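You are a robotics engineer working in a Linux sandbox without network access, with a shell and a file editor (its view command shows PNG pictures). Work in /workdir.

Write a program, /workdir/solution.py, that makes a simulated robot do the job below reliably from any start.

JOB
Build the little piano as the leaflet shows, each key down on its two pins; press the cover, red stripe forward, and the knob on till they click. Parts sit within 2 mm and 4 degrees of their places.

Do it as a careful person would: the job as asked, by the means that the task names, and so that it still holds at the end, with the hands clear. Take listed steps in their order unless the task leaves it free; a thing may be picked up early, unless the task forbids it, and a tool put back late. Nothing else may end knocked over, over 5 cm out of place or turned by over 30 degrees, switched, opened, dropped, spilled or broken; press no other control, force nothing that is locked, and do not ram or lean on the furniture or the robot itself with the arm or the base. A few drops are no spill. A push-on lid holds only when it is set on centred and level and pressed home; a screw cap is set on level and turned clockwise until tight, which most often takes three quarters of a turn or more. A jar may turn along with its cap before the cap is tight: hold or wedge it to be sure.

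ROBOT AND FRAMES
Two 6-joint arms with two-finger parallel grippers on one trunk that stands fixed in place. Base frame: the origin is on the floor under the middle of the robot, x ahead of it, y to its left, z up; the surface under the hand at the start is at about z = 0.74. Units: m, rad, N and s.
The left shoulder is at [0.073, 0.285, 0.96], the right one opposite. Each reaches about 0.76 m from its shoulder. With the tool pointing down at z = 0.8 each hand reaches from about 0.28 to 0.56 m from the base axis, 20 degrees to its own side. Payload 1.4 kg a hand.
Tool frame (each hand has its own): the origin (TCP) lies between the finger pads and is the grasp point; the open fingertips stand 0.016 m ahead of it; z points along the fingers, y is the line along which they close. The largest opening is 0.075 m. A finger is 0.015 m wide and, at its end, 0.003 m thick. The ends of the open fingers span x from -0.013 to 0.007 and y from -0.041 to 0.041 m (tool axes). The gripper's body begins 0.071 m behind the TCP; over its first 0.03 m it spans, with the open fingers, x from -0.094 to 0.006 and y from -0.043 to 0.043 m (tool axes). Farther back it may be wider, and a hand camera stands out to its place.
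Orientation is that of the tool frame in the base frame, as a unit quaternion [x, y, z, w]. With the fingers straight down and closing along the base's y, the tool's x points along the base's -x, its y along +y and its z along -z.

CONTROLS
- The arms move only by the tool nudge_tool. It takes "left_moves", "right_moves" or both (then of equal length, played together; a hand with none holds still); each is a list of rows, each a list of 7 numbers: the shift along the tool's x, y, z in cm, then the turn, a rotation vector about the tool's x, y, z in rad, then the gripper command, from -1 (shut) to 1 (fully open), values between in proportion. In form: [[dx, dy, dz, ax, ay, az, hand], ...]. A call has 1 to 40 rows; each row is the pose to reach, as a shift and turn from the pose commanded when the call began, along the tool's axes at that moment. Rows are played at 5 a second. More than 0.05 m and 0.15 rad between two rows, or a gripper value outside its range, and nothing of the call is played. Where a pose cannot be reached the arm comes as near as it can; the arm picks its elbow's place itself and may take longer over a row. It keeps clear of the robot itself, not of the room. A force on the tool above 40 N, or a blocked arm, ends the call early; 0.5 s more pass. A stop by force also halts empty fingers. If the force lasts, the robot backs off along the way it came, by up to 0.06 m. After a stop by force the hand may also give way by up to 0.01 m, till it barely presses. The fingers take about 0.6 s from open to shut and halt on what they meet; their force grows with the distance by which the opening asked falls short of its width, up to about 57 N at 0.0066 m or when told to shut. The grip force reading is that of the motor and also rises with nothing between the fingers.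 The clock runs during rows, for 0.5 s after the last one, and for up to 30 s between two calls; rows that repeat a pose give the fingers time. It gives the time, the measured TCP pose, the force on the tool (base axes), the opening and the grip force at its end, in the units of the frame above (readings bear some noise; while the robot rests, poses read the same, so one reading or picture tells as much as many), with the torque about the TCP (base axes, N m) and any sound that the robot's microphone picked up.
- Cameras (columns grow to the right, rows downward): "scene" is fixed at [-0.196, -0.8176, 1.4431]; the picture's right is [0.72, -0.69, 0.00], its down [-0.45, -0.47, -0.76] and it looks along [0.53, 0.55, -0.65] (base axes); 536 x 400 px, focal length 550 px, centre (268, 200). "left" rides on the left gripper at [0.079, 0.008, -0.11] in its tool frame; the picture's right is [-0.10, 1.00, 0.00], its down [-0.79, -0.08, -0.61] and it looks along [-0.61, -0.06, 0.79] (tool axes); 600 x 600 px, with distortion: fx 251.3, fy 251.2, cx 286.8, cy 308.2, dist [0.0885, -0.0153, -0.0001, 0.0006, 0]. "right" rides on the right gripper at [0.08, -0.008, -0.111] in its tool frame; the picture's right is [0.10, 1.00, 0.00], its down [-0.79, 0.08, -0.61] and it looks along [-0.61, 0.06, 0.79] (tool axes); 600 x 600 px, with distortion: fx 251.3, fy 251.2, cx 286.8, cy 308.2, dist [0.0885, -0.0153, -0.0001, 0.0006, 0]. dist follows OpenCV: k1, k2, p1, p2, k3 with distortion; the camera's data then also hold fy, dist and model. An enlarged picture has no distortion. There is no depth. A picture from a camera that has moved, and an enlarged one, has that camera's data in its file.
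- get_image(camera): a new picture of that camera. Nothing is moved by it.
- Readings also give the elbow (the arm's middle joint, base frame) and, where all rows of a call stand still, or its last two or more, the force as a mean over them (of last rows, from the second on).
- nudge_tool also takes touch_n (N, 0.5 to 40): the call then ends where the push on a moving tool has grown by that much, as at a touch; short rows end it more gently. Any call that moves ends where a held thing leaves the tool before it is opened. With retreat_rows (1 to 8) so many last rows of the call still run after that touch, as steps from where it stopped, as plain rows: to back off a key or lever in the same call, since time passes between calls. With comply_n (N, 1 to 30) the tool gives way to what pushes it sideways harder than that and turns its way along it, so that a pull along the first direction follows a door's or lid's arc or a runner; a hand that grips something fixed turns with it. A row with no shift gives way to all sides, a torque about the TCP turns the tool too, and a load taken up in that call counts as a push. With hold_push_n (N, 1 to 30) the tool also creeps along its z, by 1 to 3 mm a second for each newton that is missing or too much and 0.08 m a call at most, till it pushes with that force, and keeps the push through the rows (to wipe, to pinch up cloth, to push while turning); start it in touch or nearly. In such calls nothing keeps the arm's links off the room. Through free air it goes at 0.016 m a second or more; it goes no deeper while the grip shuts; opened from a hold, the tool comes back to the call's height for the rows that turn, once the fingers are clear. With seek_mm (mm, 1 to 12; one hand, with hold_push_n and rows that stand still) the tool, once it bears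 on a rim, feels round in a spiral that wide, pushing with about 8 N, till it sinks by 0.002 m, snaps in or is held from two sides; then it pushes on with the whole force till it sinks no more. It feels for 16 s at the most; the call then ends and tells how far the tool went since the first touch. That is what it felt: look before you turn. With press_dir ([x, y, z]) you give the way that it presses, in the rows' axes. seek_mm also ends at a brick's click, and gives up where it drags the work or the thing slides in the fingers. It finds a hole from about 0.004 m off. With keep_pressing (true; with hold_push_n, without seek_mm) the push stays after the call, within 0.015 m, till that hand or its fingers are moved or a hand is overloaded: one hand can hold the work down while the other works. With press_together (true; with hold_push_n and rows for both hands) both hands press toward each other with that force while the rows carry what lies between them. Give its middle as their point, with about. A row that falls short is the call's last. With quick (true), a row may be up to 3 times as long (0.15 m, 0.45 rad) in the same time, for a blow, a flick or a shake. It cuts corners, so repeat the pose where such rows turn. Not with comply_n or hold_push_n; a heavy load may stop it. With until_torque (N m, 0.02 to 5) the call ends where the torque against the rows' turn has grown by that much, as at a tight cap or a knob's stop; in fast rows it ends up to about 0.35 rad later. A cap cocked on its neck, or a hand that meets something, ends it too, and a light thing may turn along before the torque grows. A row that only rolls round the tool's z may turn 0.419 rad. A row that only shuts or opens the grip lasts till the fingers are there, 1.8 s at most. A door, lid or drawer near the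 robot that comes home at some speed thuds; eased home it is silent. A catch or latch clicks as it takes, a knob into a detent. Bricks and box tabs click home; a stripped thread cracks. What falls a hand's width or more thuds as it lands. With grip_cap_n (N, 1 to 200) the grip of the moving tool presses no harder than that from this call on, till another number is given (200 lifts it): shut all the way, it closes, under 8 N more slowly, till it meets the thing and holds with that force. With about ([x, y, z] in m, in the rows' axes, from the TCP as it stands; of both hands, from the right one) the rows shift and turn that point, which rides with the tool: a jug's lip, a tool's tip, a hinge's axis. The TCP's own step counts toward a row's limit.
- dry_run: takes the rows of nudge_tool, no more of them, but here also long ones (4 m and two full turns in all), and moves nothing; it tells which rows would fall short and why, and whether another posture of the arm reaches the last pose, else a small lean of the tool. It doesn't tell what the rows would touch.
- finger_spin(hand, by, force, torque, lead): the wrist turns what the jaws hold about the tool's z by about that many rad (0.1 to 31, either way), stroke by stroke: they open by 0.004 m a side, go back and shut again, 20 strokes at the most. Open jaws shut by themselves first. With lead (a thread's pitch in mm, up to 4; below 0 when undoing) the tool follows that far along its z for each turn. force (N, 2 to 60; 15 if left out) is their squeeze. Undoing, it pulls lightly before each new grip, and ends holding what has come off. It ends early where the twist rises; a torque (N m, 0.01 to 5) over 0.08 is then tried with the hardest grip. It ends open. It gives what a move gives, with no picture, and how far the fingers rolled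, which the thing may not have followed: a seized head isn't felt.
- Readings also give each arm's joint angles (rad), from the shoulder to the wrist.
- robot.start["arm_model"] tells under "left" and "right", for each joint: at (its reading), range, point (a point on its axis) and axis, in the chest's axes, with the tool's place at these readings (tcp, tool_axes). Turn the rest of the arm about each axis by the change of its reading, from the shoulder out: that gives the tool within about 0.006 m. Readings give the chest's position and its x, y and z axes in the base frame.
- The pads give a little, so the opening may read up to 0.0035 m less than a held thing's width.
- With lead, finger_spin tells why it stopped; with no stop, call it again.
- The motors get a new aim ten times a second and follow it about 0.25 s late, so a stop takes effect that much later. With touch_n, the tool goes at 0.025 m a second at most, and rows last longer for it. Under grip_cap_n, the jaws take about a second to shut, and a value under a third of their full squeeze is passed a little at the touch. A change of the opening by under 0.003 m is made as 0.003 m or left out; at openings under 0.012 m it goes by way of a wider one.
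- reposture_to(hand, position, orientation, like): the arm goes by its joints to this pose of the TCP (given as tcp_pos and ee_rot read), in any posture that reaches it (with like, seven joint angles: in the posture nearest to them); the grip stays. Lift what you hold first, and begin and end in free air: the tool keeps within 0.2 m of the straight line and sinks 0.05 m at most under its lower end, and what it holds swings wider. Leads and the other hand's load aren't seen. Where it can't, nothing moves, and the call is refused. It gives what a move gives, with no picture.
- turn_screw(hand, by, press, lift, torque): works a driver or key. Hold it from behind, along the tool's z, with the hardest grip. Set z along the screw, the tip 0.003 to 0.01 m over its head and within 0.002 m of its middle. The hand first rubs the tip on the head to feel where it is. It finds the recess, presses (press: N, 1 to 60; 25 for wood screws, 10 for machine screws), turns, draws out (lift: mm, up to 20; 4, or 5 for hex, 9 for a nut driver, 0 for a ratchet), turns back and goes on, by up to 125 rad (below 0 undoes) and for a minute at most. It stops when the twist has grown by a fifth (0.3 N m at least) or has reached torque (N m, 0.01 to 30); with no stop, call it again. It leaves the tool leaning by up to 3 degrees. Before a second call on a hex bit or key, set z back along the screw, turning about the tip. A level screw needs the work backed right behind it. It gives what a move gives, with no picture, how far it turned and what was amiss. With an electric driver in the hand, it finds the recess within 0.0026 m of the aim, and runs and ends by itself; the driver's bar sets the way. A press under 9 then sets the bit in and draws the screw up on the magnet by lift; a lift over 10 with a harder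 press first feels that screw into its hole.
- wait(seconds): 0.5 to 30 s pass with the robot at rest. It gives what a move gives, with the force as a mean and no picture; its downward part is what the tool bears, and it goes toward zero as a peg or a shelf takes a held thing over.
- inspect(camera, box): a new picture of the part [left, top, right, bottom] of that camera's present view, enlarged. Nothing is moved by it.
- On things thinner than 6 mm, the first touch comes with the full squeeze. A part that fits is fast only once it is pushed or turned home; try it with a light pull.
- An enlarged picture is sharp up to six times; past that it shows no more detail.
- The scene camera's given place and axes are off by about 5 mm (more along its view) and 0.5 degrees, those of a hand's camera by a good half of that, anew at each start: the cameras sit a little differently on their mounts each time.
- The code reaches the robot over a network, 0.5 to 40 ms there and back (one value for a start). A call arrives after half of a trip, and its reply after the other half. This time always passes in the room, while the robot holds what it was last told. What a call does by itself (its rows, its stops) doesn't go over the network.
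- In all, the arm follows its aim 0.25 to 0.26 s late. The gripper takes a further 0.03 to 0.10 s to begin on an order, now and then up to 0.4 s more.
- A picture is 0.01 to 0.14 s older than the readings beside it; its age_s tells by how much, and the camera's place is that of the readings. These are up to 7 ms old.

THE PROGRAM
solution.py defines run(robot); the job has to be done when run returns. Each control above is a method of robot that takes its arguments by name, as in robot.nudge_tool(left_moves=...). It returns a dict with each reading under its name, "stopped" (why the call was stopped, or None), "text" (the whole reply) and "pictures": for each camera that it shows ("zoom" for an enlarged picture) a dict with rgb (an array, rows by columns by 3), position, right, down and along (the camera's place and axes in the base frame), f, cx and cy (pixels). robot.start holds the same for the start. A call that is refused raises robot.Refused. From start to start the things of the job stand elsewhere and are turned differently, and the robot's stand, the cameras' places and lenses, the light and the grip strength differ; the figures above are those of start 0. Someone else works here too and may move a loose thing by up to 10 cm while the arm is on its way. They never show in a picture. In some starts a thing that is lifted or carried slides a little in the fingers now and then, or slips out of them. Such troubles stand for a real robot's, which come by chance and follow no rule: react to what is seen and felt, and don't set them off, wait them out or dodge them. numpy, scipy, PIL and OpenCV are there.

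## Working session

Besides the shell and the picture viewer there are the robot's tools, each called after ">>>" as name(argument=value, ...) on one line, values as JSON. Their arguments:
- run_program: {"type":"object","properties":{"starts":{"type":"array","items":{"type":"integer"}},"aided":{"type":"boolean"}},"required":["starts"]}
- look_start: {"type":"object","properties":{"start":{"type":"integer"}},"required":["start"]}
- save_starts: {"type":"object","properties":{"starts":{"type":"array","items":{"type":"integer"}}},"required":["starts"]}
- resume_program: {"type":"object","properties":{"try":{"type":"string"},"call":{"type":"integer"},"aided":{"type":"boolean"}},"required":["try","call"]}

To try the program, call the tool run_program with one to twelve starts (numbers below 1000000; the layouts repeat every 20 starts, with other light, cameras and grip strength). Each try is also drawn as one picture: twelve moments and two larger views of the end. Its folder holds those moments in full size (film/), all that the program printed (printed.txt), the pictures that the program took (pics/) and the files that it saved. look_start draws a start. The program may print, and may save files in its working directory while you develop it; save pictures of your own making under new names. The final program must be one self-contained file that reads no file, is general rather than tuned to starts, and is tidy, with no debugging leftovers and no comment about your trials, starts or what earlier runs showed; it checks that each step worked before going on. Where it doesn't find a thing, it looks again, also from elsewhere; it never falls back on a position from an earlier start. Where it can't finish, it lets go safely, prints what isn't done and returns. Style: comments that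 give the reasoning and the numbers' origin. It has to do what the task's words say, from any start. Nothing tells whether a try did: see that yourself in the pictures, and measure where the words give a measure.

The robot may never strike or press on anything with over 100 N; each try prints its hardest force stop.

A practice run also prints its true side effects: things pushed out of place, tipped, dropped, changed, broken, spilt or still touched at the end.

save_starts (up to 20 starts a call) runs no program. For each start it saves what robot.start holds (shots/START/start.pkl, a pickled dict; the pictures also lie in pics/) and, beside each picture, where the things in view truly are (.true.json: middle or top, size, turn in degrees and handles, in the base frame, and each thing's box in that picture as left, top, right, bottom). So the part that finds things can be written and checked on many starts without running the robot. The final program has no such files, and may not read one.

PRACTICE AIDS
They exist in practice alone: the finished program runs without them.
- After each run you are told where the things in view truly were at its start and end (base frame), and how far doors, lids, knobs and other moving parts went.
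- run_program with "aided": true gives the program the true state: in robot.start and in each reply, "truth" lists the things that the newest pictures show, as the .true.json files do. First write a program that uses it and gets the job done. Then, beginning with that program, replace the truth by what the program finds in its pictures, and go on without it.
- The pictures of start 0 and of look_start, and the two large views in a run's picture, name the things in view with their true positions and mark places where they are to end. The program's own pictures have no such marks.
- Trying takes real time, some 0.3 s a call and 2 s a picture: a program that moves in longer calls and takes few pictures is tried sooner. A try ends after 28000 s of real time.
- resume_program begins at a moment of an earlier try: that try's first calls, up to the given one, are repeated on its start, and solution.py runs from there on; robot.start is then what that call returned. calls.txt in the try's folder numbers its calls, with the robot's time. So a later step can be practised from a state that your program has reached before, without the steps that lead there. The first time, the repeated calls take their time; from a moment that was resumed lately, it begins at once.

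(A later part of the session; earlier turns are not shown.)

View /workdir/runs/075_start107386/film.png

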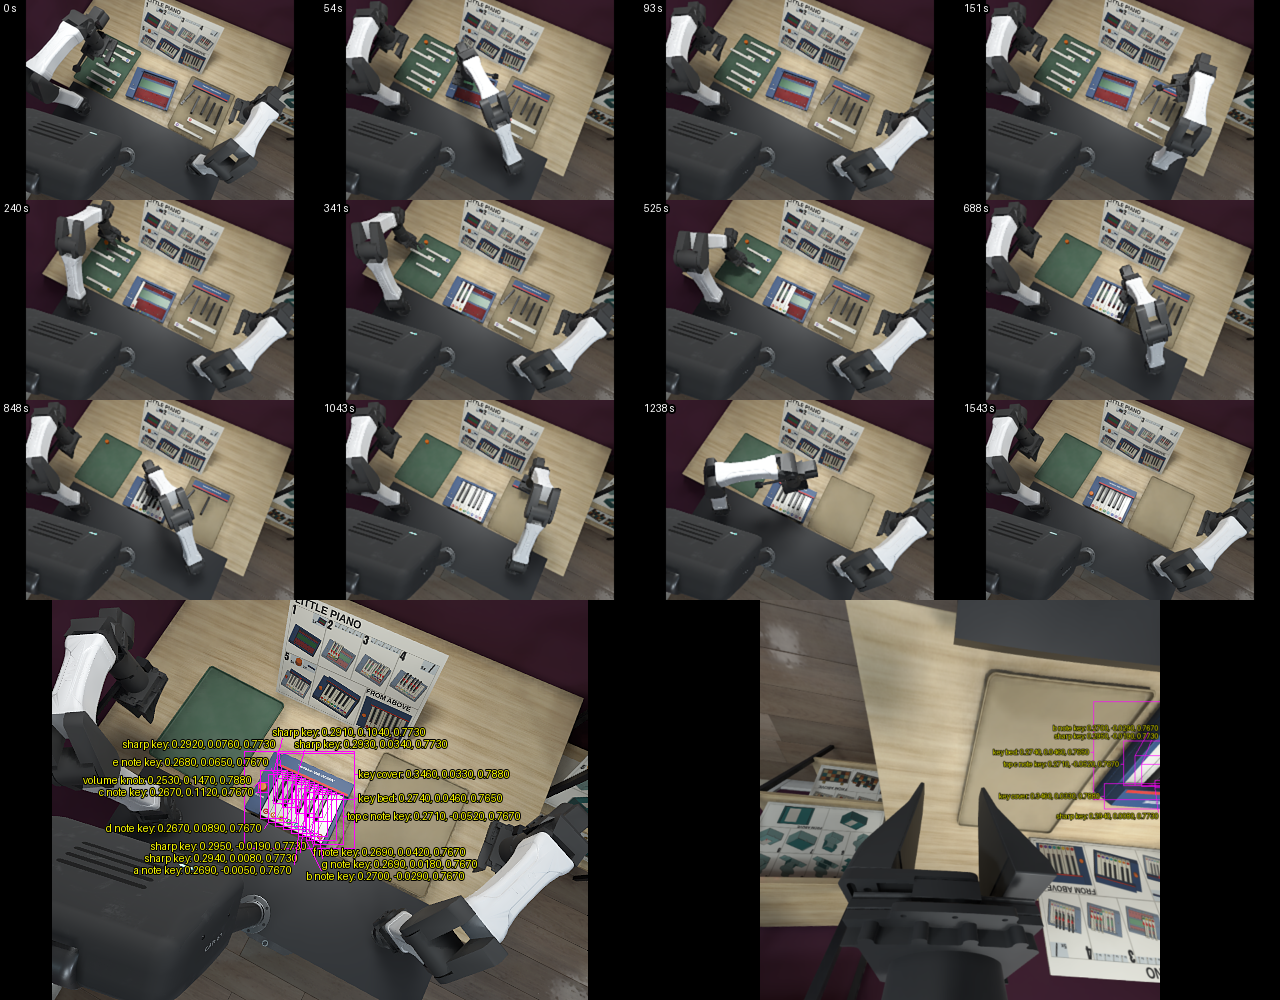

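>>> run_program(starts=[164832,175293,186754,197015,208476,219937,221398,232659,243103,254566,265917,276331])

```text
start 164832: the program ran to its end; ended at 1096 s after 669 calls; force stops 0; side effects: none; picture: runs/076_start164832/film.png
truly, at the start (base frame, m): key bed middle [0.401, 0.019, 0.765], turned -88.0 degrees; c note key middle [0.32, 0.288, 0.752], turned -1.0 degrees; sharp key middle [0.418, -0.212, 0.758], turned -93.0 degrees; d note key middle [0.533, 0.377, 0.753], turned 0.0 degrees; sharp key middle [0.415, -0.258, 0.758], turned -96.0 degrees; e note key middle [0.268, 0.288, 0.752], turned 1.0 degrees; f note key middle [0.424, 0.288, 0.752], turned 2.0 degrees; sharp key middle [0.411, -0.304, 0.758], turned -95.0 degrees; g note key middle [0.372, 0.288, 0.752], turned 0.0 degrees; sharp key middle [0.407, -0.35, 0.758], turned -97.0 degrees; a note key middle [0.476, 0.288, 0.752], turned -1.0 degrees; sharp key middle [0.403, -0.396, 0.758], turned -94.0 degrees; b note key middle [0.265, -0.272, 0.752], turned 174.0 degrees; top c note key middle [0.317, -0.276, 0.752], turned 176.0 degrees; key cover middle [0.523, -0.313, 0.754], turned -95.0 degrees; volume knob middle [0.414, 0.42, 0.753], turned 81.0 degrees
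truly, at the end (base frame, m): key bed middle [0.344, 0.002, 0.765], turned -100.0 degrees; c note key middle [0.349, 0.069, 0.767], turned -100.0 degrees; sharp key middle [0.36, -0.013, 0.773], turned -100.0 degrees; d note key middle [0.345, 0.045, 0.767], turned -100.0 degrees; sharp key middle [0.355, -0.04, 0.773], turned -100.0 degrees; e note key middle [0.341, 0.023, 0.767], turned -100.0 degrees; f note key middle [0.337, -0.001, 0.767], turned -100.0 degrees; sharp key middle [0.351, -0.066, 0.773], turned -99.0 degrees; g note key middle [0.333, -0.024, 0.767], turned -100.0 degrees; sharp key middle [0.367, 0.028, 0.773], turned -100.0 degrees; a note key middle [0.329, -0.047, 0.767], turned -100.0 degrees; sharp key middle [0.371, 0.055, 0.773], turned -100.0 degrees; b note key middle [0.325, -0.07, 0.767], turned -100.0 degrees; top c note key middle [0.321, -0.094, 0.767], turned -100.0 degrees; key cover middle [0.411, -0.025, 0.788], turned -100.0 degrees; volume knob middle [0.343, 0.105, 0.788], turned 53.0 degrees
The piano is built.

start 175293: the program ran to its end; ended at 1049 s after 619 calls; force stops 0; side effects: none; picture: runs/076_start175293/film.png
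truly, at the start (base frame, m): key bed middle [0.314, -0.143, 0.765], turned -163.0 degrees; c note key middle [0.274, 0.145, 0.752], turned -1.0 degrees; sharp key middle [0.363, -0.356, 0.758], turned -88.0 degrees; d note key middle [0.482, 0.144, 0.752], turned 1.0 degrees; sharp key middle [0.363, -0.402, 0.758], turned -91.0 degrees; e note key middle [0.222, 0.145, 0.752], turned 1.0 degrees; f note key middle [0.378, 0.144, 0.752], turned 2.0 degrees; sharp key middle [0.363, -0.448, 0.758], turned -90.0 degrees; g note key middle [0.326, 0.145, 0.752], turned 0.0 degrees; sharp key middle [0.363, -0.494, 0.758], turned -92.0 degrees; a note key middle [0.43, 0.144, 0.752], turned -1.0 degrees; sharp key middle [0.363, -0.54, 0.758], turned -89.0 degrees; b note key middle [0.215, -0.428, 0.752], turned 179.0 degrees; top c note key middle [0.267, -0.428, 0.752], turned -179.0 degrees; key cover middle [0.475, -0.448, 0.754], turned -90.0 degrees; volume knob middle [0.352, 0.27, 0.753], turned -90.0 degrees
truly, at the end (base frame, m): key bed middle [0.323, -0.129, 0.765], turned -80.0 degrees; c note key middle [0.306, -0.065, 0.767], turned -80.0 degrees; sharp key middle [0.337, -0.098, 0.773], turned -81.0 degrees; d note key middle [0.31, -0.088, 0.767], turned -80.0 degrees; sharp key middle [0.352, -0.191, 0.773], turned -80.0 degrees; e note key middle [0.314, -0.111, 0.767], turned -80.0 degrees; f note key middle [0.318, -0.134, 0.767], turned -80.0 degrees; sharp key middle [0.348, -0.165, 0.773], turned -80.0 degrees; g note key middle [0.322, -0.158, 0.767], turned -80.0 degrees; sharp key middle [0.344, -0.138, 0.773], turned -81.0 degrees; a note key middle [0.326, -0.181, 0.767], turned -81.0 degrees; sharp key middle [0.332, -0.07,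 0.773], turned -81.0 degrees; b note key middle [0.33, -0.204, 0.767], turned -80.0 degrees; top c note key middle [0.334, -0.227, 0.767], turned -80.0 degrees; key cover middle [0.396, -0.133, 0.788], turned -80.0 degrees; volume knob middle [0.288, -0.032, 0.788], turned -75.0 degrees
The piano is built.

start 186754: the program ran to its end; ended at 1038 s after 636 calls; force stops 0; side effects: none; picture: runs/076_start186754/film.png
truly, at the start (base frame, m): key bed middle [0.31, 0.018, 0.765], turned -169.0 degrees; c note key middle [0.27, 0.288, 0.752], turned -1.0 degrees; sharp key middle [0.363, -0.198, 0.758], turned -88.0 degrees; d note key middle [0.478, 0.288, 0.752], turned 1.0 degrees; sharp key middle [0.363, -0.244, 0.758], turned -91.0 degrees; e note key middle [0.218, 0.288, 0.752], turned 1.0 degrees; f note key middle [0.374, 0.288, 0.752], turned 2.0 degrees; sharp key middle [0.363, -0.29, 0.758], turned -90.0 degrees; g note key middle [0.322, 0.288, 0.752], turned 0.0 degrees; sharp key middle [0.363, -0.336, 0.758], turned -92.0 degrees; a note key middle [0.426, 0.288, 0.752], turned -1.0 degrees; sharp key middle [0.338, -0.383, 0.758], turned 83.0 degrees; b note key middle [0.215, -0.27, 0.752], turned 179.0 degrees; top c note key middle [0.267, -0.27, 0.752], turned -179.0 degrees; key cover middle [0.475, -0.29, 0.754], turned -90.0 degrees; volume knob middle [0.348, 0.413, 0.753], turned -90.0 degrees
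truly, at the end (base frame, m): key bed middle [0.306, 0.002, 0.765], turned -90.0 degrees; c note key middle [0.3, 0.069, 0.767], turned -90.0 degrees; sharp key middle [0.324, 0.059, 0.773], turned -90.0 degrees; d note key middle [0.3, 0.045, 0.767], turned -90.0 degrees; sharp key middle [0.324, -0.037, 0.773], turned -90.0 degrees; e note key middle [0.3, 0.022, 0.767], turned -90.0 degrees; f note key middle [0.299, -0.002, 0.767], turned -90.0 degrees; sharp key middle [0.324, -0.011, 0.773], turned -90.0 degrees; g note key middle [0.299, -0.026, 0.767], turned -90.0 degrees; sharp key middle [0.325, 0.031, 0.773], turned -90.0 degrees; a note key middle [0.299, -0.049, 0.767], turned -90.0 degrees; sharp key middle [0.324, -0.064, 0.773], turned -90.0 degrees; b note key middle [0.299, -0.073, 0.767], turned -90.0 degrees; top c note key middle [0.299, -0.096, 0.767], turned -90.0 degrees; key cover middle [0.377, -0.014, 0.788], turned -90.0 degrees; volume knob middle [0.288, 0.104, 0.788], turned -113.0 degrees
The piano is built.

start 197015: the program ran to its end; ended at 1145 s after 667 calls; force stops 0; side effects: none; picture: runs/076_start197015/film.png
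truly, at the start (base frame, m): key bed middle [0.446, -0.057, 0.765], turned -89.0 degrees; c note key middle [0.37, 0.238, 0.752], turned -1.0 degrees; sharp key middle [0.465, -0.264, 0.758], turned -86.0 degrees; d note key middle [0.578, 0.238, 0.752], turned 1.0 degrees; sharp key middle [0.466, -0.31, 0.758], turned -89.0 degrees; e note key middle [0.318, 0.238, 0.752], turned 1.0 degrees; f note key middle [0.474, 0.238, 0.752], turned 2.0 degrees; sharp key middle [0.467, -0.356, 0.758], turned -88.0 degrees; g note key middle [0.422, 0.238, 0.752], turned 0.0 degrees; sharp key middle [0.469, -0.402, 0.758], turned -90.0 degrees; a note key middle [0.526, 0.238, 0.752], turned -1.0 degrees; sharp key middle [0.47, -0.448, 0.758], turned -87.0 degrees; b note key middle [0.319, -0.34, 0.752], turned -179.0 degrees; top c note key middle [0.371, -0.338, 0.752], turned -177.0 degrees; key cover middle [0.58, -0.353, 0.754], turned -88.0 degrees; volume knob middle [0.448, 0.363, 0.753], turned -90.0 degrees
truly, at the end (base frame, m): key bed middle [0.388, -0.009, 0.765], turned -89.0 degrees; c note key middle [0.381, 0.058, 0.767], turned -89.0 degrees; sharp key middle [0.409, -0.075, 0.773], turned -88.0 degrees; d note key middle [0.382, 0.034, 0.767], turned -89.0 degrees; sharp key middle [0.407, -0.048, 0.773], turned -89.0 degrees; e note key middle [0.382, 0.011, 0.767], turned -89.0 degrees; f note key middle [0.383, -0.013, 0.767], turned -89.0 degrees; sharp key middle [0.406, 0.02, 0.773], turned -89.0 degrees; g note key middle [0.383, -0.036, 0.767], turned -89.0 degrees; sharp key middle [0.406, 0.049, 0.773], turned -89.0 degrees; a note key middle [0.384, -0.06, 0.767], turned -89.0 degrees; sharp key middle [0.407, -0.021, 0.773],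 turned -89.0 degrees; b note key middle [0.384, -0.084, 0.767], turned -89.0 degrees; top c note key middle [0.385, -0.107, 0.767], turned -89.0 degrees; key cover middle [0.46, -0.023, 0.788], turned -89.0 degrees; volume knob middle [0.368, 0.092, 0.788], turned -101.0 degrees
The piano is built.

start 208476: the program ran to its end; ended at 1092 s after 649 calls; force stops 0; side effects: none; picture: runs/076_start208476/film.png
truly, at the start (base frame, m): key bed middle [0.439, -0.144, 0.765], turned 178.0 degrees; c note key middle [0.37, 0.138, 0.752], turned -1.0 degrees; sharp key middle [0.46, -0.344, 0.758], turned -86.0 degrees; d note key middle [0.578, 0.138, 0.752], turned 1.0 degrees; sharp key middle [0.462, -0.39, 0.758], turned -89.0 degrees; e note key middle [0.318, 0.138, 0.752], turned 1.0 degrees; f note key middle [0.474, 0.138, 0.752], turned 2.0 degrees; sharp key middle [0.463, -0.436, 0.758], turned -88.0 degrees; g note key middle [0.422, 0.138, 0.752], turned 0.0 degrees; sharp key middle [0.465, -0.482, 0.758], turned -90.0 degrees; a note key middle [0.526, 0.138, 0.752], turned -1.0 degrees; sharp key middle [0.359, -0.527, 0.758], turned -81.0 degrees; b note key middle [0.315, -0.421, 0.752], turned -179.0 degrees; top c note key middle [0.367, -0.419, 0.752], turned -177.0 degrees; key cover middle [0.576, -0.432, 0.754], turned -88.0 degrees; volume knob middle [0.529, 0.27, 0.753], turned 59.0 degrees
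truly, at the end (base frame, m): key bed middle [0.367, -0.116, 0.765], turned -86.0 degrees; c note key middle [0.356, -0.05, 0.767], turned -86.0 degrees; sharp key middle [0.384, -0.086, 0.773], turned -86.0 degrees; d note key middle [0.358, -0.074, 0.767], turned -86.0 degrees; sharp key middle [0.388, -0.155, 0.773], turned -86.0 degrees; e note key middle [0.36, -0.097, 0.767], turned -86.0 degrees; f note key middle [0.362, -0.121, 0.767], turned -86.0 degrees; sharp key middle [0.387, -0.127, 0.773], turned -86.0 degrees; g note key middle [0.364, -0.144, 0.767], turned -86.0 degrees; sharp key middle [0.382, -0.058, 0.773], turned -86.0 degrees; a note key middle [0.365, -0.168, 0.767], turned -86.0 degrees; sharp key middle [0.391, -0.181, 0.773], turned -86.0 degrees; b note key middle [0.367, -0.191, 0.767], turned -86.0 degrees; top c note key middle [0.368, -0.215, 0.767], turned -86.0 degrees; key cover middle [0.44, -0.127, 0.788], turned -86.0 degrees; volume knob middle [0.342, -0.016, 0.788], turned 67.0 degrees
The piano is built.

start 219937: the program ran to its end; ended at 1014 s after 624 calls; force stops 0; side effects: none; picture: runs/076_start219937/film.png
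truly, at the start (base frame, m): key bed middle [0.362, -0.031, 0.765], turned 84.0 degrees; c note key middle [0.363, 0.244, 0.752], turned -4.0 degrees; sharp key middle [0.463, -0.248, 0.758], turned -88.0 degrees; d note key middle [0.571, 0.232, 0.752], turned -2.0 degrees; sharp key middle [0.463, -0.294, 0.758], turned -91.0 degrees; e note key middle [0.311, 0.247, 0.752], turned -2.0 degrees; f note key middle [0.467, 0.238, 0.752], turned -1.0 degrees; sharp key middle [0.463, -0.34, 0.758], turned -90.0 degrees; g note key middle [0.417, 0.23, 0.752], turned 170.0 degrees; sharp key middle [0.463, -0.386, 0.758], turned -92.0 degrees; a note key middle [0.519, 0.235, 0.752], turned -4.0 degrees; sharp key middle [0.463, -0.432, 0.758], turned -89.0 degrees; b note key middle [0.315, -0.32, 0.752], turned 179.0 degrees; top c note key middle [0.367, -0.32, 0.752], turned -179.0 degrees; key cover middle [0.575, -0.34, 0.754], turned -90.0 degrees; volume knob middle [0.448, 0.364, 0.753], turned -93.0 degrees
truly, at the end (base frame, m): key bed middle [0.371, -0.027, 0.765], turned -91.0 degrees; c note key middle [0.366, 0.039, 0.767], turned -91.0 degrees; sharp key middle [0.388, -0.067, 0.773], turned -91.0 degrees; d note key middle [0.365, 0.016, 0.767], turned -91.0 degrees; sharp key middle [0.389, 0.001, 0.773], turned -91.0 degrees; e note key middle [0.365, -0.008, 0.767], turned -91.0 degrees; f note key middle [0.365, -0.031, 0.767], turned -91.0 degrees; sharp key middle [0.389, -0.04, 0.773], turned -91.0 degrees; g note key middle [0.364, -0.054, 0.767], turned -91.0 degrees; sharp key middle [0.39, 0.029, 0.773], turned -91.0 degrees; a note key middle [0.364, -0.078, 0.767], turned -91.0 degrees; sharp key middle [0.388, -0.094, 0.773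], turned -91.0 degrees; b note key middle [0.363, -0.102, 0.767], turned -91.0 degrees; top c note key middle [0.363, -0.125, 0.767], turned -91.0 degrees; key cover middle [0.442, -0.044, 0.788], turned -91.0 degrees; volume knob middle [0.354, 0.075, 0.788], turned -106.0 degrees
The piano is built.

start 221398: the program ran to its end; ended at 1153 s after 711 calls; force stops 0; side effects: none; picture: runs/076_start221398/film.png
truly, at the start (base frame, m): key bed middle [0.374, 0.025, 0.765], turned -1.0 degrees; c note key middle [0.264, 0.35, 0.752], turned -3.0 degrees; sharp key middle [0.363, -0.148, 0.758], turned -88.0 degrees; d note key middle [0.471, 0.341, 0.752], turned -1.0 degrees; sharp key middle [0.363, -0.194, 0.758], turned -91.0 degrees; e note key middle [0.212, 0.352, 0.752], turned -1.0 degrees; f note key middle [0.367, 0.345, 0.752], turned 0.0 degrees; sharp key middle [0.363, -0.24, 0.758], turned -90.0 degrees; g note key middle [0.315, 0.348, 0.752], turned -2.0 degrees; sharp key middle [0.363, -0.286, 0.758], turned -92.0 degrees; a note key middle [0.419, 0.343, 0.752], turned -3.0 degrees; sharp key middle [0.363, -0.332, 0.758], turned -89.0 degrees; b note key middle [0.215, -0.22, 0.752], turned 179.0 degrees; top c note key middle [0.267, -0.22, 0.752], turned -179.0 degrees; key cover middle [0.475, -0.24, 0.754], turned -90.0 degrees; volume knob middle [0.452, 0.471, 0.753], turned 95.0 degrees
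truly, at the end (base frame, m): key bed middle [0.283, 0.039, 0.765], turned -86.0 degrees; c note key middle [0.273, 0.105, 0.767], turned -86.0 degrees; sharp key middle [0.307, -0.026, 0.773], turned -86.0 degrees; d note key middle [0.274, 0.081, 0.767], turned -86.0 degrees; sharp key middle [0.303, 0.028, 0.773], turned -86.0 degrees; e note key middle [0.276, 0.058, 0.767], turned -86.0 degrees; f note key middle [0.278, 0.034, 0.767], turned -86.0 degrees; sharp key middle [0.3, 0.069, 0.773], turned -86.0 degrees; g note key middle [0.279, 0.011, 0.767], turned -86.0 degrees; sharp key middle [0.305, 0.001, 0.773], turned -86.0 degrees; a note key middle [0.281, -0.013, 0.767], turned -86.0 degrees; sharp key middle [0.298, 0.097, 0.773], turned -86.0 degrees; b note key middle [0.282, -0.036, 0.767], turned -86.0 degrees; top c note key middle [0.284, -0.06, 0.767], turned -86.0 degrees; key cover middle [0.356, 0.028, 0.788], turned -86.0 degrees; volume knob middle [0.258, 0.139, 0.788], turned 74.0 degrees
The piano is built.

start 232659: the program ran to its end; ended at 1257 s after 743 calls; force stops 0; side effects: none; picture: runs/076_start232659/film.png
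truly, at the start (base frame, m): key bed middle [0.34, -0.064, 0.765], turned -178.0 degrees; c note key middle [0.27, 0.188, 0.752], turned -1.0 degrees; sharp key middle [0.367, -0.308, 0.758], turned -90.0 degrees; d note key middle [0.478, 0.188, 0.752], turned 1.0 degrees; sharp key middle [0.366, -0.354, 0.758], turned -93.0 degrees; e note key middle [0.218, 0.188, 0.752], turned 1.0 degrees; f note key middle [0.374, 0.188, 0.752], turned 2.0 degrees; sharp key middle [0.364, -0.4, 0.758], turned -92.0 degrees; g note key middle [0.322, 0.188, 0.752], turned 0.0 degrees; sharp key middle [0.363, -0.446, 0.758], turned -94.0 degrees; a note key middle [0.426, 0.188, 0.752], turned -1.0 degrees; sharp key middle [0.361, -0.492, 0.758], turned -91.0 degrees; b note key middle [0.218, -0.375, 0.752], turned 177.0 degrees; top c note key middle [0.269, -0.377, 0.752], turned 179.0 degrees; key cover middle [0.477, -0.404, 0.754], turned -92.0 degrees; volume knob middle [0.358, 0.317, 0.753], turned -19.0 degrees
truly, at the end (base frame, m): key bed middle [0.296, -0.063, 0.765], turned -89.0 degrees; c note key middle [0.289, 0.003, 0.767], turned -89.0 degrees; sharp key middle [0.315, -0.102, 0.773], turned -89.0 degrees; d note key middle [0.289, -0.021, 0.767], turned -89.0 degrees; sharp key middle [0.316, -0.129, 0.773], turned -89.0 degrees; e note key middle [0.289, -0.044, 0.767], turned -89.0 degrees; f note key middle [0.29, -0.068, 0.767], turned -89.0 degrees; sharp key middle [0.314, -0.034, 0.773], turned -89.0 degrees; g note key middle [0.29, -0.091, 0.767], turned -89.0 degrees; sharp key middle [0.314, -0.006, 0.773], turned -89.0 degrees; a note key middle [0.291, -0.115, 0.767], turned -89.0 degrees; sharp key middle [0.315, -0.076, 0.773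], turned -89.0 degrees; b note key middle [0.291, -0.138, 0.767], turned -89.0 degrees; top c note key middle [0.292, -0.162, 0.767], turned -89.0 degrees; key cover middle [0.368, -0.078, 0.788], turned -89.0 degrees; volume knob middle [0.276, 0.038, 0.788], turned -24.0 degrees
The piano is built.

start 243103: the program ran to its end; ended at 1312 s after 787 calls; force stops 0; side effects: none; picture: runs/076_start243103/film.png
truly, at the start (base frame, m): key bed middle [0.472, 0.038, 0.765], turned -14.0 degrees; c note key middle [0.367, 0.34, 0.752], turned -4.0 degrees; sharp key middle [0.46, -0.15, 0.758], turned -85.0 degrees; d note key middle [0.574, 0.328, 0.752], turned -2.0 degrees; sharp key middle [0.462, -0.196, 0.758], turned -88.0 degrees; e note key middle [0.315, 0.343, 0.752], turned -2.0 degrees; f note key middle [0.47, 0.334, 0.752], turned -1.0 degrees; sharp key middle [0.465, -0.224, 0.758], turned 95.0 degrees; g note key middle [0.419, 0.337, 0.752], turned -3.0 degrees; sharp key middle [0.467, -0.287, 0.758], turned -89.0 degrees; a note key middle [0.454, 0.467, 0.752], turned 87.0 degrees; sharp key middle [0.469, -0.333, 0.758], turned -86.0 degrees; b note key middle [0.316, -0.229, 0.752], turned -178.0 degrees; top c note key middle [0.364, -0.273, 0.752], turned 180.0 degrees; key cover middle [0.577, -0.236, 0.754], turned -87.0 degrees; volume knob middle [0.582, 0.44, 0.753], turned -39.0 degrees
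truly, at the end (base frame, m): key bed middle [0.387, 0.019, 0.765], turned -88.0 degrees; c note key middle [0.378, 0.085, 0.767], turned -88.0 degrees; sharp key middle [0.406, -0.02, 0.773], turned -88.0 degrees; d note key middle [0.379, 0.062, 0.767], turned -88.0 degrees; sharp key middle [0.404, 0.048, 0.773], turned -88.0 degrees; e note key middle [0.38, 0.039, 0.767], turned -88.0 degrees; f note key middle [0.381, 0.015, 0.767], turned -88.0 degrees; sharp key middle [0.408, -0.046, 0.773], turned -88.0 degrees; g note key middle [0.382, -0.009, 0.767], turned -88.0 degrees; sharp key middle [0.405, 0.007, 0.773], turned -88.0 degrees; a note key middle [0.382, -0.032, 0.767], turned -88.0 degrees; sharp key middle [0.402, 0.077, 0.773], turned -88.0 degrees; b note key middle [0.383, -0.056, 0.767], turned -88.0 degrees; top c note key middle [0.385, -0.079, 0.767], turned -88.0 degrees; key cover middle [0.459, 0.006, 0.788], turned -88.0 degrees; volume knob middle [0.364, 0.12, 0.788], turned -53.0 degrees
The piano is built.

start 254566: the program ran to its end; ended at 1148 s after 707 calls; force stops 0; side effects: none; picture: runs/076_start254566/film.png
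truly, at the start (base frame, m): key bed middle [0.335, 0.064, 0.765], turned -84.0 degrees; c note key middle [0.274, 0.35, 0.752], turned -4.0 degrees; sharp key middle [0.385, -0.138, 0.758], turned 73.0 degrees; d note key middle [0.482, 0.34, 0.752], turned -2.0 degrees; sharp key middle [0.362, -0.194, 0.758], turned -91.0 degrees; e note key middle [0.222, 0.352, 0.752], turned -2.0 degrees; f note key middle [0.394, 0.427, 0.753], turned -3.0 degrees; sharp key middle [0.381, -0.245, 0.758], turned -92.0 degrees; g note key middle [0.326, 0.347, 0.752], turned -3.0 degrees; sharp key middle [0.362, -0.286, 0.758], turned -92.0 degrees; a note key middle [0.43, 0.342, 0.752], turned -4.0 degrees; sharp key middle [0.362, -0.332, 0.758], turned -89.0 degrees; b note key middle [0.215, -0.22, 0.752], turned 179.0 degrees; top c note key middle [0.271, -0.272, 0.752], turned 180.0 degrees; key cover middle [0.475, -0.24, 0.754], turned -90.0 degrees; volume knob middle [0.474, 0.45, 0.753], turned 73.0 degrees
truly, at the end (base frame, m): key bed middle [0.278, 0.044, 0.765], turned -88.0 degrees; c note key middle [0.27, 0.11, 0.767], turned -88.0 degrees; sharp key middle [0.299, -0.022, 0.773], turned -88.0 degrees; d note key middle [0.27, 0.086, 0.767], turned -88.0 degrees; sharp key middle [0.295, 0.073, 0.773], turned -88.0 degrees; e note key middle [0.271, 0.063, 0.767], turned -88.0 degrees; f note key middle [0.272, 0.039, 0.767], turned -88.0 degrees; sharp key middle [0.295, 0.101, 0.773], turned -88.0 degrees; g note key middle [0.273, 0.016, 0.767], turned -88.0 degrees; sharp key middle [0.298, 0.005, 0.773], turned -88.0 degrees; a note key middle [0.274, -0.008, 0.767], turned -88.0 degrees; sharp key middle [0.297, 0.031, 0.773], turned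 -88.0 degrees; b note key middle [0.275, -0.031, 0.767], turned -88.0 degrees; top c note key middle [0.276, -0.055, 0.767], turned -88.0 degrees; key cover middle [0.35, 0.03, 0.788], turned -88.0 degrees; volume knob middle [0.256, 0.144, 0.788], turned 56.0 degrees
The piano is built.

start 265917: the program ran to its end; ended at 1369 s after 839 calls; force stops 0; side effects: none; picture: runs/076_start265917/film.png
truly, at the start (base frame, m): key bed middle [0.362, -0.031, 0.765], turned 84.0 degrees; c note key middle [0.363, 0.244, 0.752], turned -4.0 degrees; sharp key middle [0.463, -0.248, 0.758], turned -88.0 degrees; d note key middle [0.571, 0.232, 0.752], turned -2.0 degrees; sharp key middle [0.463, -0.294, 0.758], turned -91.0 degrees; e note key middle [0.311, 0.247, 0.752], turned -2.0 degrees; f note key middle [0.467, 0.238, 0.752], turned -1.0 degrees; sharp key middle [0.463, -0.34, 0.758], turned -90.0 degrees; g note key middle [0.417, 0.23, 0.752], turned 170.0 degrees; sharp key middle [0.463, -0.386, 0.758], turned -92.0 degrees; a note key middle [0.519, 0.235, 0.752], turned -4.0 degrees; sharp key middle [0.463, -0.432, 0.758], turned -89.0 degrees; b note key middle [0.315, -0.32, 0.752], turned 179.0 degrees; top c note key middle [0.367, -0.32, 0.752], turned -179.0 degrees; key cover middle [0.575, -0.34, 0.754], turned -90.0 degrees; volume knob middle [0.448, 0.364, 0.753], turned -93.0 degrees
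truly, at the end (base frame, m): key bed middle [0.372, -0.022, 0.765], turned -91.0 degrees; c note key middle [0.366, 0.044, 0.767], turned -91.0 degrees; sharp key middle [0.391, 0.006, 0.773], turned -91.0 degrees; d note key middle [0.366, 0.02, 0.767], turned -91.0 degrees; sharp key middle [0.391, 0.034, 0.773], turned -91.0 degrees; e note key middle [0.365, -0.003, 0.767], turned -91.0 degrees; f note key middle [0.365, -0.027, 0.767], turned -91.0 degrees; sharp key middle [0.39, -0.035, 0.773], turned -91.0 degrees; g note key middle [0.365, -0.05, 0.767], turned -91.0 degrees; sharp key middle [0.389, -0.062, 0.773], turned -91.0 degrees; a note key middle [0.365, -0.074, 0.767], turned -91.0 degrees; sharp key middle [0.389, -0.089, 0.773], turned -91.0 degrees; b note key middle [0.364, -0.097, 0.767], turned -91.0 degrees; top c note key middle [0.364, -0.121, 0.767], turned -91.0 degrees; key cover middle [0.443, -0.039, 0.788], turned -91.0 degrees; volume knob middle [0.354, 0.079, 0.788], turned -110.0 degrees
The piano is built.

start 276331: the program ran to its end; ended at 1289 s after 737 calls; force stops 0; side effects: none; picture: runs/076_start276331/film.png
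truly, at the start (base frame, m): key bed middle [0.509, -0.026, 0.765], turned 164.0 degrees; c note key middle [0.425, 0.235, 0.752], turned 1.0 degrees; sharp key middle [0.512, -0.248, 0.758], turned -88.0 degrees; d note key middle [0.633, 0.241, 0.752], turned 3.0 degrees; sharp key middle [0.512, -0.294, 0.758], turned -91.0 degrees; e note key middle [0.373, 0.233, 0.752], turned 3.0 degrees; f note key middle [0.529, 0.238, 0.752], turned 4.0 degrees; sharp key middle [0.513, -0.34, 0.758], turned -90.0 degrees; g note key middle [0.477, 0.236, 0.752], turned 2.0 degrees; sharp key middle [0.512, -0.386, 0.758], turned -92.0 degrees; a note key middle [0.581, 0.239, 0.752], turned 1.0 degrees; sharp key middle [0.512, -0.432, 0.758], turned -89.0 degrees; b note key middle [0.365, -0.32, 0.752], turned 179.0 degrees; top c note key middle [0.417, -0.32, 0.752], turned -179.0 degrees; key cover middle [0.625, -0.34, 0.754], turned -90.0 degrees; volume knob middle [0.633, 0.363, 0.753], turned 146.0 degrees
truly, at the end (base frame, m): key bed middle [0.426, -0.01, 0.765], turned -91.0 degrees; c note key middle [0.422, 0.056, 0.767], turned -91.0 degrees; sharp key middle [0.444, -0.05, 0.773], turned -92.0 degrees; d note key middle [0.421, 0.033, 0.767], turned -91.0 degrees; sharp key middle [0.442, -0.077, 0.773], turned -91.0 degrees; e note key middle [0.42, 0.009, 0.767], turned -91.0 degrees; f note key middle [0.42, -0.014, 0.767], turned -91.0 degrees; sharp key middle [0.446, 0.047, 0.773], turned -91.0 degrees; g note key middle [0.419, -0.038, 0.767], turned -91.0 degrees; sharp key middle [0.445, 0.018, 0.773], turned -92.0 degrees; a note key middle [0.419, -0.061, 0.767], turned -91.0 degrees; sharp key middle [0.444, -0.023, 0.773], turned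 -91.0 degrees; b note key middle [0.418, -0.085, 0.767], turned -91.0 degrees; top c note key middle [0.418, -0.108, 0.767], turned -91.0 degrees; key cover middle [0.497, -0.027, 0.788], turned -91.0 degrees; volume knob middle [0.41, 0.092, 0.788], turned 138.0 degrees
The piano is built.
```

```bash
cd /workdir; md5sum solution.py /tmp/final_075.py runs/076_start276331/solution.py runs/075_start41260/solution.py; ls runs/076_start276331; cat > dev/x76.py <<'EOF'
import glob, re
for d in sorted(glob.glob('/workdir/runs/07[56]_*')):
    rows=[l.split() for l in open(d+'/calls.txt')]
    kinds=''.join({'nudge_tool':'n','get_image':'G','inspect':'z','reposture_to':'R'}.get(r[3],'?') for r in rows)
    t=[float(r[1]) for r in rows]
    out=[]
    for m in re.finditer('R+',kinds):
        i=m.start()
        out.append('%d(t%.0f,%.1fs)%s'%(i+1,t[i],t[i-1]-t[i-2],kinds[m.end():m.end()+16]))
    print(d.split('/')[-1],len(rows)); 
    for o in out: print('     ',o)
EOF
python3 dev/x76.py
```

```text
04bc055428baff9891ce28f4ba2fa0ad  solution.py
04bc055428baff9891ce28f4ba2fa0ad  /tmp/final_075.py
04bc055428baff9891ce28f4ba2fa0ad  runs/076_start276331/solution.py
04bc055428baff9891ce28f4ba2fa0ad  runs/075_start41260/solution.py
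calls.txt
film
film.png
pics
printed.txt
solution.py
075_start107386 884
      687(t1067,4.7s)nnnnnnGznGznnnnn
      727(t1175,21.9s)GznnnGnnGznGznnn
      777(t1316,21.9s)GznnGznGznnGznGz
      877(t1532,5.0s)nnnnnn
075_start118927 630
      592(t993,5.2s)nnnnnnGznGznnnnn
      623(t1045,5.8s)nnnnnn
075_start129548 570
      536(t859,5.1s)nnnnnnGznGznnnnn
      563(t899,4.9s)nnnnnn
075_start131869 617
      579(t913,4.3s)nnnnnnGznGznnnnn
      610(t963,5.0s)nnnnnn
075_start142210 671
      169(t249,4.8s)GznGnnnnnnGznGzn
      577(t942,2.1s)nnnnnGnGnGnGnGnG
      633(t1052,5.1s)nnnnnnGznGznnnnn
      664(t1105,5.8s)nnnnnn
075_start153671 852
      800(t1347,4.5s)GznRRnnnnnnnnnnR
      805(t1354,5.1s)nnnnnnnnnnRRnnnn
      817(t1383,4.5s)nnnnGznGznnnnnGz
      845(t1431,5.8s)nnnnnn
075_start41260 600
      560(t951,5.2s)nnnnnnGznGznnnnn
      593(t1011,5.7s)nnnnnn
075_start52781 769
      165(t197,1.3s)nRRnnnnnGnnGnnnn
      168(t199,0.9s)nnnnnGnnGnnnnnnn
      702(t1188,17.3s)GznnGznGznnnnGzn
      723(t1222,3.2s)nnnnnnGznGznnnnn
      762(t1298,5.7s)nnnnnn
075_start63902 697
      660(t1059,5.1s)nnnnnnGznGznnnnn
      690(t1109,6.0s)nnnnnn
075_start74463 779
      740(t1286,4.0s)nnnnnnGznGznnnnn
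      772(t1343,5.8s)nnnnnn
075_start85044 663
      621(t996,18.6s)GznRRnnnnnnGznGz
      626(t1003,5.2s)nnnnnnGznGznnnnn
      656(t1051,5.8s)nnnnnn
075_start96125 640
      600(t1011,5.1s)nnnnnnGznGznnnnn
      633(t1068,4.9s)nnnnnn
076_start164832 669
      189(t285,1.8s)nnnnGznGznnnnnnn
      624(t1016,5.1s)nnnnnnGznGznnnnn
      662(t1084,5.0s)nnnnnn
076_start175293 619
      285(t463,1.6s)nnnnGznnnGznnnGz
      580(t982,3.5s)nnnnnnGznGznnnnn
      612(t1037,4.9s)nnnnnn
076_start186754 636
      328(t544,4.1s)nGznRRGznRRnnnGz
      334(t549,1.6s)GznRRnnnGznGznnn
      339(t551,0.8s)nnnGznGznnnnnnGz
      598(t975,5.2s)nnnnnnGznGznnnnn
      629(t1027,5.9s)nnnnnn
076_start197015 667
      609(t1045,2.4s)nnnnGznnGznGznGz
      628(t1077,5.8s)nnnnnnGznGznnnnn
      660(t1133,5.7s)nnnnnn
076_start208476 649
      606(t1016,5.0s)nnnnnnGznGznnnnn
      642(t1080,5.8s)nnnnnn
076_start219937 624
      587(t956,6.7s)nnnnnnGznGznnnnn
      617(t1002,3.1s)nnnnnn
076_start221398 711
      385(t620,1.4s)GznRRnnnGznGznnn
      390(t622,0.8s)nnnGznGznnnnnnGz
      635(t1018,2.2s)nnnnnGnGnGnGnGnG
      677(t1098,5.0s)nnnnnnGznGznnnnn
      704(t1142,5.7s)nnnnnn
076_start232659 743
      702(t1185,5.2s)nnnnnnGznGznnnnn
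      736(t1246,5.0s)nnnnnn
076_start243103 787
      749(t1250,5.2s)nnnnnnGznGznnnnn
      780(t1301,4.8s)nnnnnn
076_start254566 707
      403(t624,1.6s)nnnnGznGznnnnGzn
      672(t1090,5.2s)nnnnnnGznGznnnnn
      700(t1137,5.4s)nnnnnn
076_start265917 839
      772(t1244,2.2s)nnnnGznnnGznnnnG
      801(t1306,5.2s)nnnnnnGznGznnnnn
      832(t1358,5.7s)nnnnnn
076_start276331 737
      699(t1224,2.9s)nnnnnnGznGznnnnn
      730(t1278,5.8s)nnnnnn
```

```bash
cd /workdir; cat > solution.py <<'EOF'
def run(robot):
    s = robot.start
    print("PROBE stopped:", s.get("stopped"), "| heard:", s.get("heard"), "| widths", s["left_grip_width"], s["right_grip_width"],
          "| L", s["left_tcp_pos"], "R", s["right_tcp_pos"], "|", [l[-110:] for l in s["text"].split("\n") if "short" in l or "reach" in l][:2])
    w = robot.wait(seconds=1.0)
    print("then heard:", w.get("heard"))
EOF
```

```text
(no output)
```

>>> resume_program(try="076_start164832", call=188)

```text
start 164832: the program ran to its end; ended at 286 s after 1 calls; force stops 0; side effects: none; picture: runs/077_start164832/film.png
truly, at the start (base frame, m): key bed middle [0.401, 0.019, 0.765], turned -88.0 degrees; c note key middle [0.32, 0.288, 0.752], turned -1.0 degrees; sharp key middle [0.418, -0.212, 0.758], turned -93.0 degrees; d note key middle [0.533, 0.377, 0.753], turned 0.0 degrees; sharp key middle [0.415, -0.258, 0.758], turned -96.0 degrees; e note key middle [0.268, 0.288, 0.752], turned 1.0 degrees; f note key middle [0.424, 0.288, 0.752], turned 2.0 degrees; sharp key middle [0.411, -0.304, 0.758], turned -95.0 degrees; g note key middle [0.372, 0.288, 0.752], turned 0.0 degrees; sharp key middle [0.407, -0.35, 0.758], turned -97.0 degrees; a note key middle [0.476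, 0.288, 0.752], turned -1.0 degrees; sharp key middle [0.403, -0.396, 0.758], turned -94.0 degrees; b note key middle [0.265, -0.272, 0.752], turned 174.0 degrees; top c note key middle [0.317, -0.276, 0.752], turned 176.0 degrees; key cover middle [0.523, -0.313, 0.754], turned -95.0 degrees; volume knob middle [0.414, 0.42, 0.753], turned 81.0 degrees
truly, at the end (base frame, m): key bed middle [0.344, 0.002, 0.765], turned -100.0 degrees; c note key middle [0.349, 0.069, 0.767], turned -100.0 degrees; sharp key middle [0.418, -0.212, 0.758], turned -93.0 degrees; d note key middle [0.535, 0.379, 0.756], turned -1.0 degrees; sharp key middle [0.415, -0.258, 0.758], turned -96.0 degrees; e note key middle [0.269, 0.295, 0.752], turned 0.0 degrees; f note key middle [0.425, 0.292, 0.752], turned 1.0 degrees; sharp key middle [0.411, -0.304, 0.758], turned -95.0 degrees; g note key middle [0.372, 0.293, 0.752], turned -1.0 degrees; sharp key middle [0.407, -0.35, 0.758], turned -97.0 degrees; a note key middle [0.477, 0.291, 0.752], turned -2.0 degrees; sharp key middle [0.403, -0.396, 0.758], turned -94.0 degrees; b note key middle [0.265, -0.272, 0.752], turned 174.0 degrees; top c note key middle [0.317, -0.276, 0.752], turned 176.0 degrees; key cover middle [0.523, -0.313, 0.754], turned -95.0 degrees; volume knob middle [0.417, 0.424, 0.753], turned 80.0 degrees
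PROBE stopped: None | heard: None | widths 0.0235 0.0751 | L [0.5349, 0.4491, 0.7745] R [0.2709, -0.4284, 0.9795] | ["far as the arm can: row 1 (row 1: the arm can't take that pose from this posture; short by 0.0 m and 0.07 rad)"]
then heard: None
```

>>> resume_program(try="075_start142210", call=576)

```text
start 142210: the program ran to its end; ended at 943 s after 1 calls; force stops 0; side effects: none; picture: runs/078_start142210/film.png
truly, at the start (base frame, m): key bed middle [0.467, -0.033, 0.765], turned 1.0 degrees; c note key middle [0.37, 0.238, 0.752], turned -1.0 degrees; sharp key middle [0.474, -0.256, 0.758], turned -89.0 degrees; d note key middle [0.578, 0.238, 0.752], turned 1.0 degrees; sharp key middle [0.472, -0.302, 0.758], turned -92.0 degrees; e note key middle [0.318, 0.238, 0.752], turned 1.0 degrees; f note key middle [0.474, 0.238, 0.752], turned 2.0 degrees; sharp key middle [0.471, -0.348, 0.758], turned -91.0 degrees; g note key middle [0.422, 0.238, 0.752], turned 0.0 degrees; sharp key middle [0.468, -0.409, 0.758], turned 88.0 degrees; a note key middle [0.526, 0.238, 0.752], turned -1.0 degrees; sharp key middle [0.469, -0.44, 0.758], turned -90.0 degrees; b note key middle [0.324, -0.324, 0.752], turned 178.0 degrees; top c note key middle [0.376, -0.325, 0.752], turned 180.0 degrees; key cover middle [0.584, -0.35, 0.754], turned -91.0 degrees; volume knob middle [0.527, 0.367, 0.753], turned 24.0 degrees
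truly, at the end (base frame, m): key bed middle [0.377, -0.023, 0.765], turned -92.0 degrees; c note key middle [0.374, 0.044, 0.767], turned -92.0 degrees; sharp key middle [0.396, 0.005, 0.773], turned -93.0 degrees; d note key middle [0.373, 0.02, 0.767], turned -92.0 degrees; sharp key middle [0.394, -0.063, 0.773], turned -92.0 degrees; e note key middle [0.371, -0.003, 0.767], turned -93.0 degrees; f note key middle [0.37, -0.027, 0.767], turned -92.0 degrees; sharp key middle [0.394, -0.036, 0.773], turned -93.0 degrees; g note key middle [0.369, -0.051, 0.767], turned -92.0 degrees; sharp key middle [0.392, -0.09, 0.773], turned -93.0 degrees; a note key middle [0.368, -0.073, 0.767], turned -93.0 degrees; sharp key middle [0.398, 0.033, 0.773], turned -92.0 degrees; b note key middle [0.367, -0.098, 0.767], turned -92.0 degrees; top c note key middle [0.367, -0.121, 0.767], turned -92.0 degrees; key cover middle [0.572, -0.269, 0.759], turned -77.0 degrees; volume knob middle [0.529, 0.371, 0.753], turned 24.0 degrees
PROBE stopped: stopped in row 5 (right hand): the held thing left the tool; the commanded pose is now the measured one | heard: None | widths 0.0 0.0 | L [0.258, 0.427, 0.9832] R [0.5401, -0.2144, 0.8339] | []
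then heard: None
```

>>> resume_program(try="076_start221398", call=634)

```text
start 221398: the program ran to its end; ended at 1019 s after 1 calls; force stops 0; side effects: none; picture: runs/079_start221398/film.png
truly, at the start (base frame, m): key bed middle [0.374, 0.025, 0.765], turned -1.0 degrees; c note key middle [0.264, 0.35, 0.752], turned -3.0 degrees; sharp key middle [0.363, -0.148, 0.758], turned -88.0 degrees; d note key middle [0.471, 0.341, 0.752], turned -1.0 degrees; sharp key middle [0.363, -0.194, 0.758], turned -91.0 degrees; e note key middle [0.212, 0.352, 0.752], turned -1.0 degrees; f note key middle [0.367, 0.345, 0.752], turned 0.0 degrees; sharp key middle [0.363, -0.24, 0.758], turned -90.0 degrees; g note key middle [0.315, 0.348, 0.752], turned -2.0 degrees; sharp key middle [0.363, -0.286, 0.758], turned -92.0 degrees; a note key middle [0.419, 0.343, 0.752], turned -3.0 degrees; sharp key middle [0.363, -0.332, 0.758], turned -89.0 degrees; b note key middle [0.215, -0.22, 0.752], turned 179.0 degrees; top c note key middle [0.267, -0.22, 0.752], turned -179.0 degrees; key cover middle [0.475, -0.24, 0.754], turned -90.0 degrees; volume knob middle [0.452, 0.471, 0.753], turned 95.0 degrees
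truly, at the end (base frame, m): key bed middle [0.283, 0.039, 0.765], turned -86.0 degrees; c note key middle [0.273, 0.105, 0.767], turned -86.0 degrees; sharp key middle [0.307, -0.026, 0.773], turned -86.0 degrees; d note key middle [0.274, 0.081, 0.767], turned -86.0 degrees; sharp key middle [0.303, 0.028, 0.773], turned -86.0 degrees; e note key middle [0.276, 0.058, 0.767], turned -86.0 degrees; f note key middle [0.277, 0.034, 0.767], turned -86.0 degrees; sharp key middle [0.3, 0.069, 0.773], turned -86.0 degrees; g note key middle [0.279, 0.011, 0.767], turned -86.0 degrees; sharp key middle [0.305, 0.001, 0.773], turned -86.0 degrees; a note key middle [0.281, -0.013, 0.767], turned -86.0 degrees; sharp key middle [0.298, 0.097, 0.773], turned -86.0 degrees; b note key middle [0.282, -0.036, 0.767], turned -86.0 degrees; top c note key middle [0.284, -0.06, 0.767], turned -86.0 degrees; key cover middle [0.464, -0.254, 0.754], turned -88.0 degrees; volume knob middle [0.452, 0.471, 0.753], turned 95.0 degrees
PROBE stopped: stopped in row 9 (right hand): the held thing left the tool; the commanded pose is now the measured one | heard: None | widths 0.0 0.0 | L [0.2673, 0.4339, 0.9816] R [0.4656, -0.2731, 0.7907] | []
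then heard: None
```

>>> resume_program(try="076_start175293", call=284)

```text
start 175293: the program ran to its end; ended at 464 s after 1 calls; force stops 0; side effects: kbd key a is still touched; picture: runs/080_start175293/film.png
truly, at the start (base frame, m): key bed middle [0.314, -0.143, 0.765], turned -163.0 degrees; c note key middle [0.274, 0.145, 0.752], turned -1.0 degrees; sharp key middle [0.363, -0.356, 0.758], turned -88.0 degrees; d note key middle [0.482, 0.144, 0.752], turned 1.0 degrees; sharp key middle [0.363, -0.402, 0.758], turned -91.0 degrees; e note key middle [0.222, 0.145, 0.752], turned 1.0 degrees; f note key middle [0.378, 0.144, 0.752], turned 2.0 degrees; sharp key middle [0.363, -0.448, 0.758], turned -90.0 degrees; g note key middle [0.326, 0.145, 0.752], turned 0.0 degrees; sharp key middle [0.363, -0.494, 0.758], turned -92.0 degrees; a note key middle [0.43, 0.144, 0.752], turned -1.0 degrees; sharp key middle [0.363, -0.54, 0.758], turned -89.0 degrees; b note key middle [0.215, -0.428, 0.752], turned 179.0 degrees; top c note key middle [0.267, -0.428, 0.752], turned -179.0 degrees; key cover middle [0.475, -0.448, 0.754], turned -90.0 degrees; volume knob middle [0.352, 0.27, 0.753], turned -90.0 degrees
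truly, at the end (base frame, m): key bed middle [0.323, -0.129, 0.765], turned -80.0 degrees; c note key middle [0.306, -0.065, 0.767], turned -80.0 degrees; sharp key middle [0.363, -0.356, 0.758], turned -88.0 degrees; d note key middle [0.31, -0.088, 0.767], turned -80.0 degrees; sharp key middle [0.363, -0.402, 0.758], turned -91.0 degrees; e note key middle [0.314, -0.111, 0.767], turned -80.0 degrees; f note key middle [0.318, -0.134, 0.767], turned -80.0 degrees; sharp key middle [0.363, -0.448, 0.758], turned -90.0 degrees; g note key middle [0.322, -0.158, 0.767], turned -80.0 degrees; sharp key middle [0.363, -0.494, 0.758], turned -92.0 degrees; a note key middle [0.43, 0.145, 0.753], turned -1.0 degrees; sharp key middle [0.363, -0.54, 0.758], turned -89.0 degrees; b note key middle [0.215, -0.428, 0.752], turned 179.0 degrees; top c note key middle [0.267, -0.428, 0.752], turned -179.0 degrees; key cover middle [0.475, -0.448, 0.754], turned -90.0 degrees; volume knob middle [0.352, 0.27, 0.753], turned -90.0 degrees
PROBE stopped: stopped in row 2 (right hand): the held thing left the tool; the commanded pose is now the measured one | heard: None | widths 0.0 0.0116 | L [0.2614, 0.4312, 0.9806] R [0.4258, 0.1547, 0.7694] | []
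then heard: None
```

>>> resume_program(try="076_start197015", call=608)

```text
start 197015: the program ran to its end; ended at 1046 s after 1 calls; force stops 0; side effects: kbd cover is still touched; picture: runs/081_start197015/film.png
truly, at the start (base frame, m): key bed middle [0.446, -0.057, 0.765], turned -89.0 degrees; c note key middle [0.37, 0.238, 0.752], turned -1.0 degrees; sharp key middle [0.465, -0.264, 0.758], turned -86.0 degrees; d note key middle [0.578, 0.238, 0.752], turned 1.0 degrees; sharp key middle [0.466, -0.31, 0.758], turned -89.0 degrees; e note key middle [0.318, 0.238, 0.752], turned 1.0 degrees; f note key middle [0.474, 0.238, 0.752], turned 2.0 degrees; sharp key middle [0.467, -0.356, 0.758], turned -88.0 degrees; g note key middle [0.422, 0.238, 0.752], turned 0.0 degrees; sharp key middle [0.469, -0.402, 0.758], turned -90.0 degrees; a note key middle [0.526, 0.238, 0.752], turned -1.0 degrees; sharp key middle [0.47, -0.448, 0.758], turned -87.0 degrees; b note key middle [0.319, -0.34, 0.752], turned -179.0 degrees; top c note key middle [0.371, -0.338, 0.752], turned -177.0 degrees; key cover middle [0.58, -0.353, 0.754], turned -88.0 degrees; volume knob middle [0.448, 0.363, 0.753], turned -90.0 degrees
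truly, at the end (base frame, m): key bed middle [0.388, -0.009, 0.765], turned -89.0 degrees; c note key middle [0.381, 0.058, 0.767], turned -89.0 degrees; sharp key middle [0.409, -0.075, 0.773], turned -88.0 degrees; d note key middle [0.382, 0.034, 0.767], turned -89.0 degrees; sharp key middle [0.408, -0.048, 0.773], turned -89.0 degrees; e note key middle [0.382, 0.011, 0.767], turned -89.0 degrees; f note key middle [0.383, -0.013, 0.767], turned -89.0 degrees; sharp key middle [0.406, 0.02, 0.773], turned -89.0 degrees; g note key middle [0.383, -0.036, 0.767], turned -89.0 degrees; sharp key middle [0.406, 0.049, 0.773], turned -89.0 degrees; a note key middle [0.384, -0.06, 0.767], turned -89.0 degrees; b note key middle [0.384, -0.084, 0.767], turned -89.0 degrees; top c note key middle [0.385, -0.107, 0.767], turned -89.0 degrees; key cover middle [0.58, -0.353, 0.754], turned -88.0 degrees; volume knob middle [0.448, 0.363, 0.753], turned -90.0 degrees; beige key tray middle [0.453, -0.356, 0.746], turned -88.0 degrees
PROBE stopped: stopped in row 3 (right hand): the held thing left the tool; the commanded pose is now the measured one | heard: None | widths 0.0 0.0398 | L [0.2661, 0.437, 0.9838] R [0.5805, -0.3786, 0.7728] | []
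then heard: None
```

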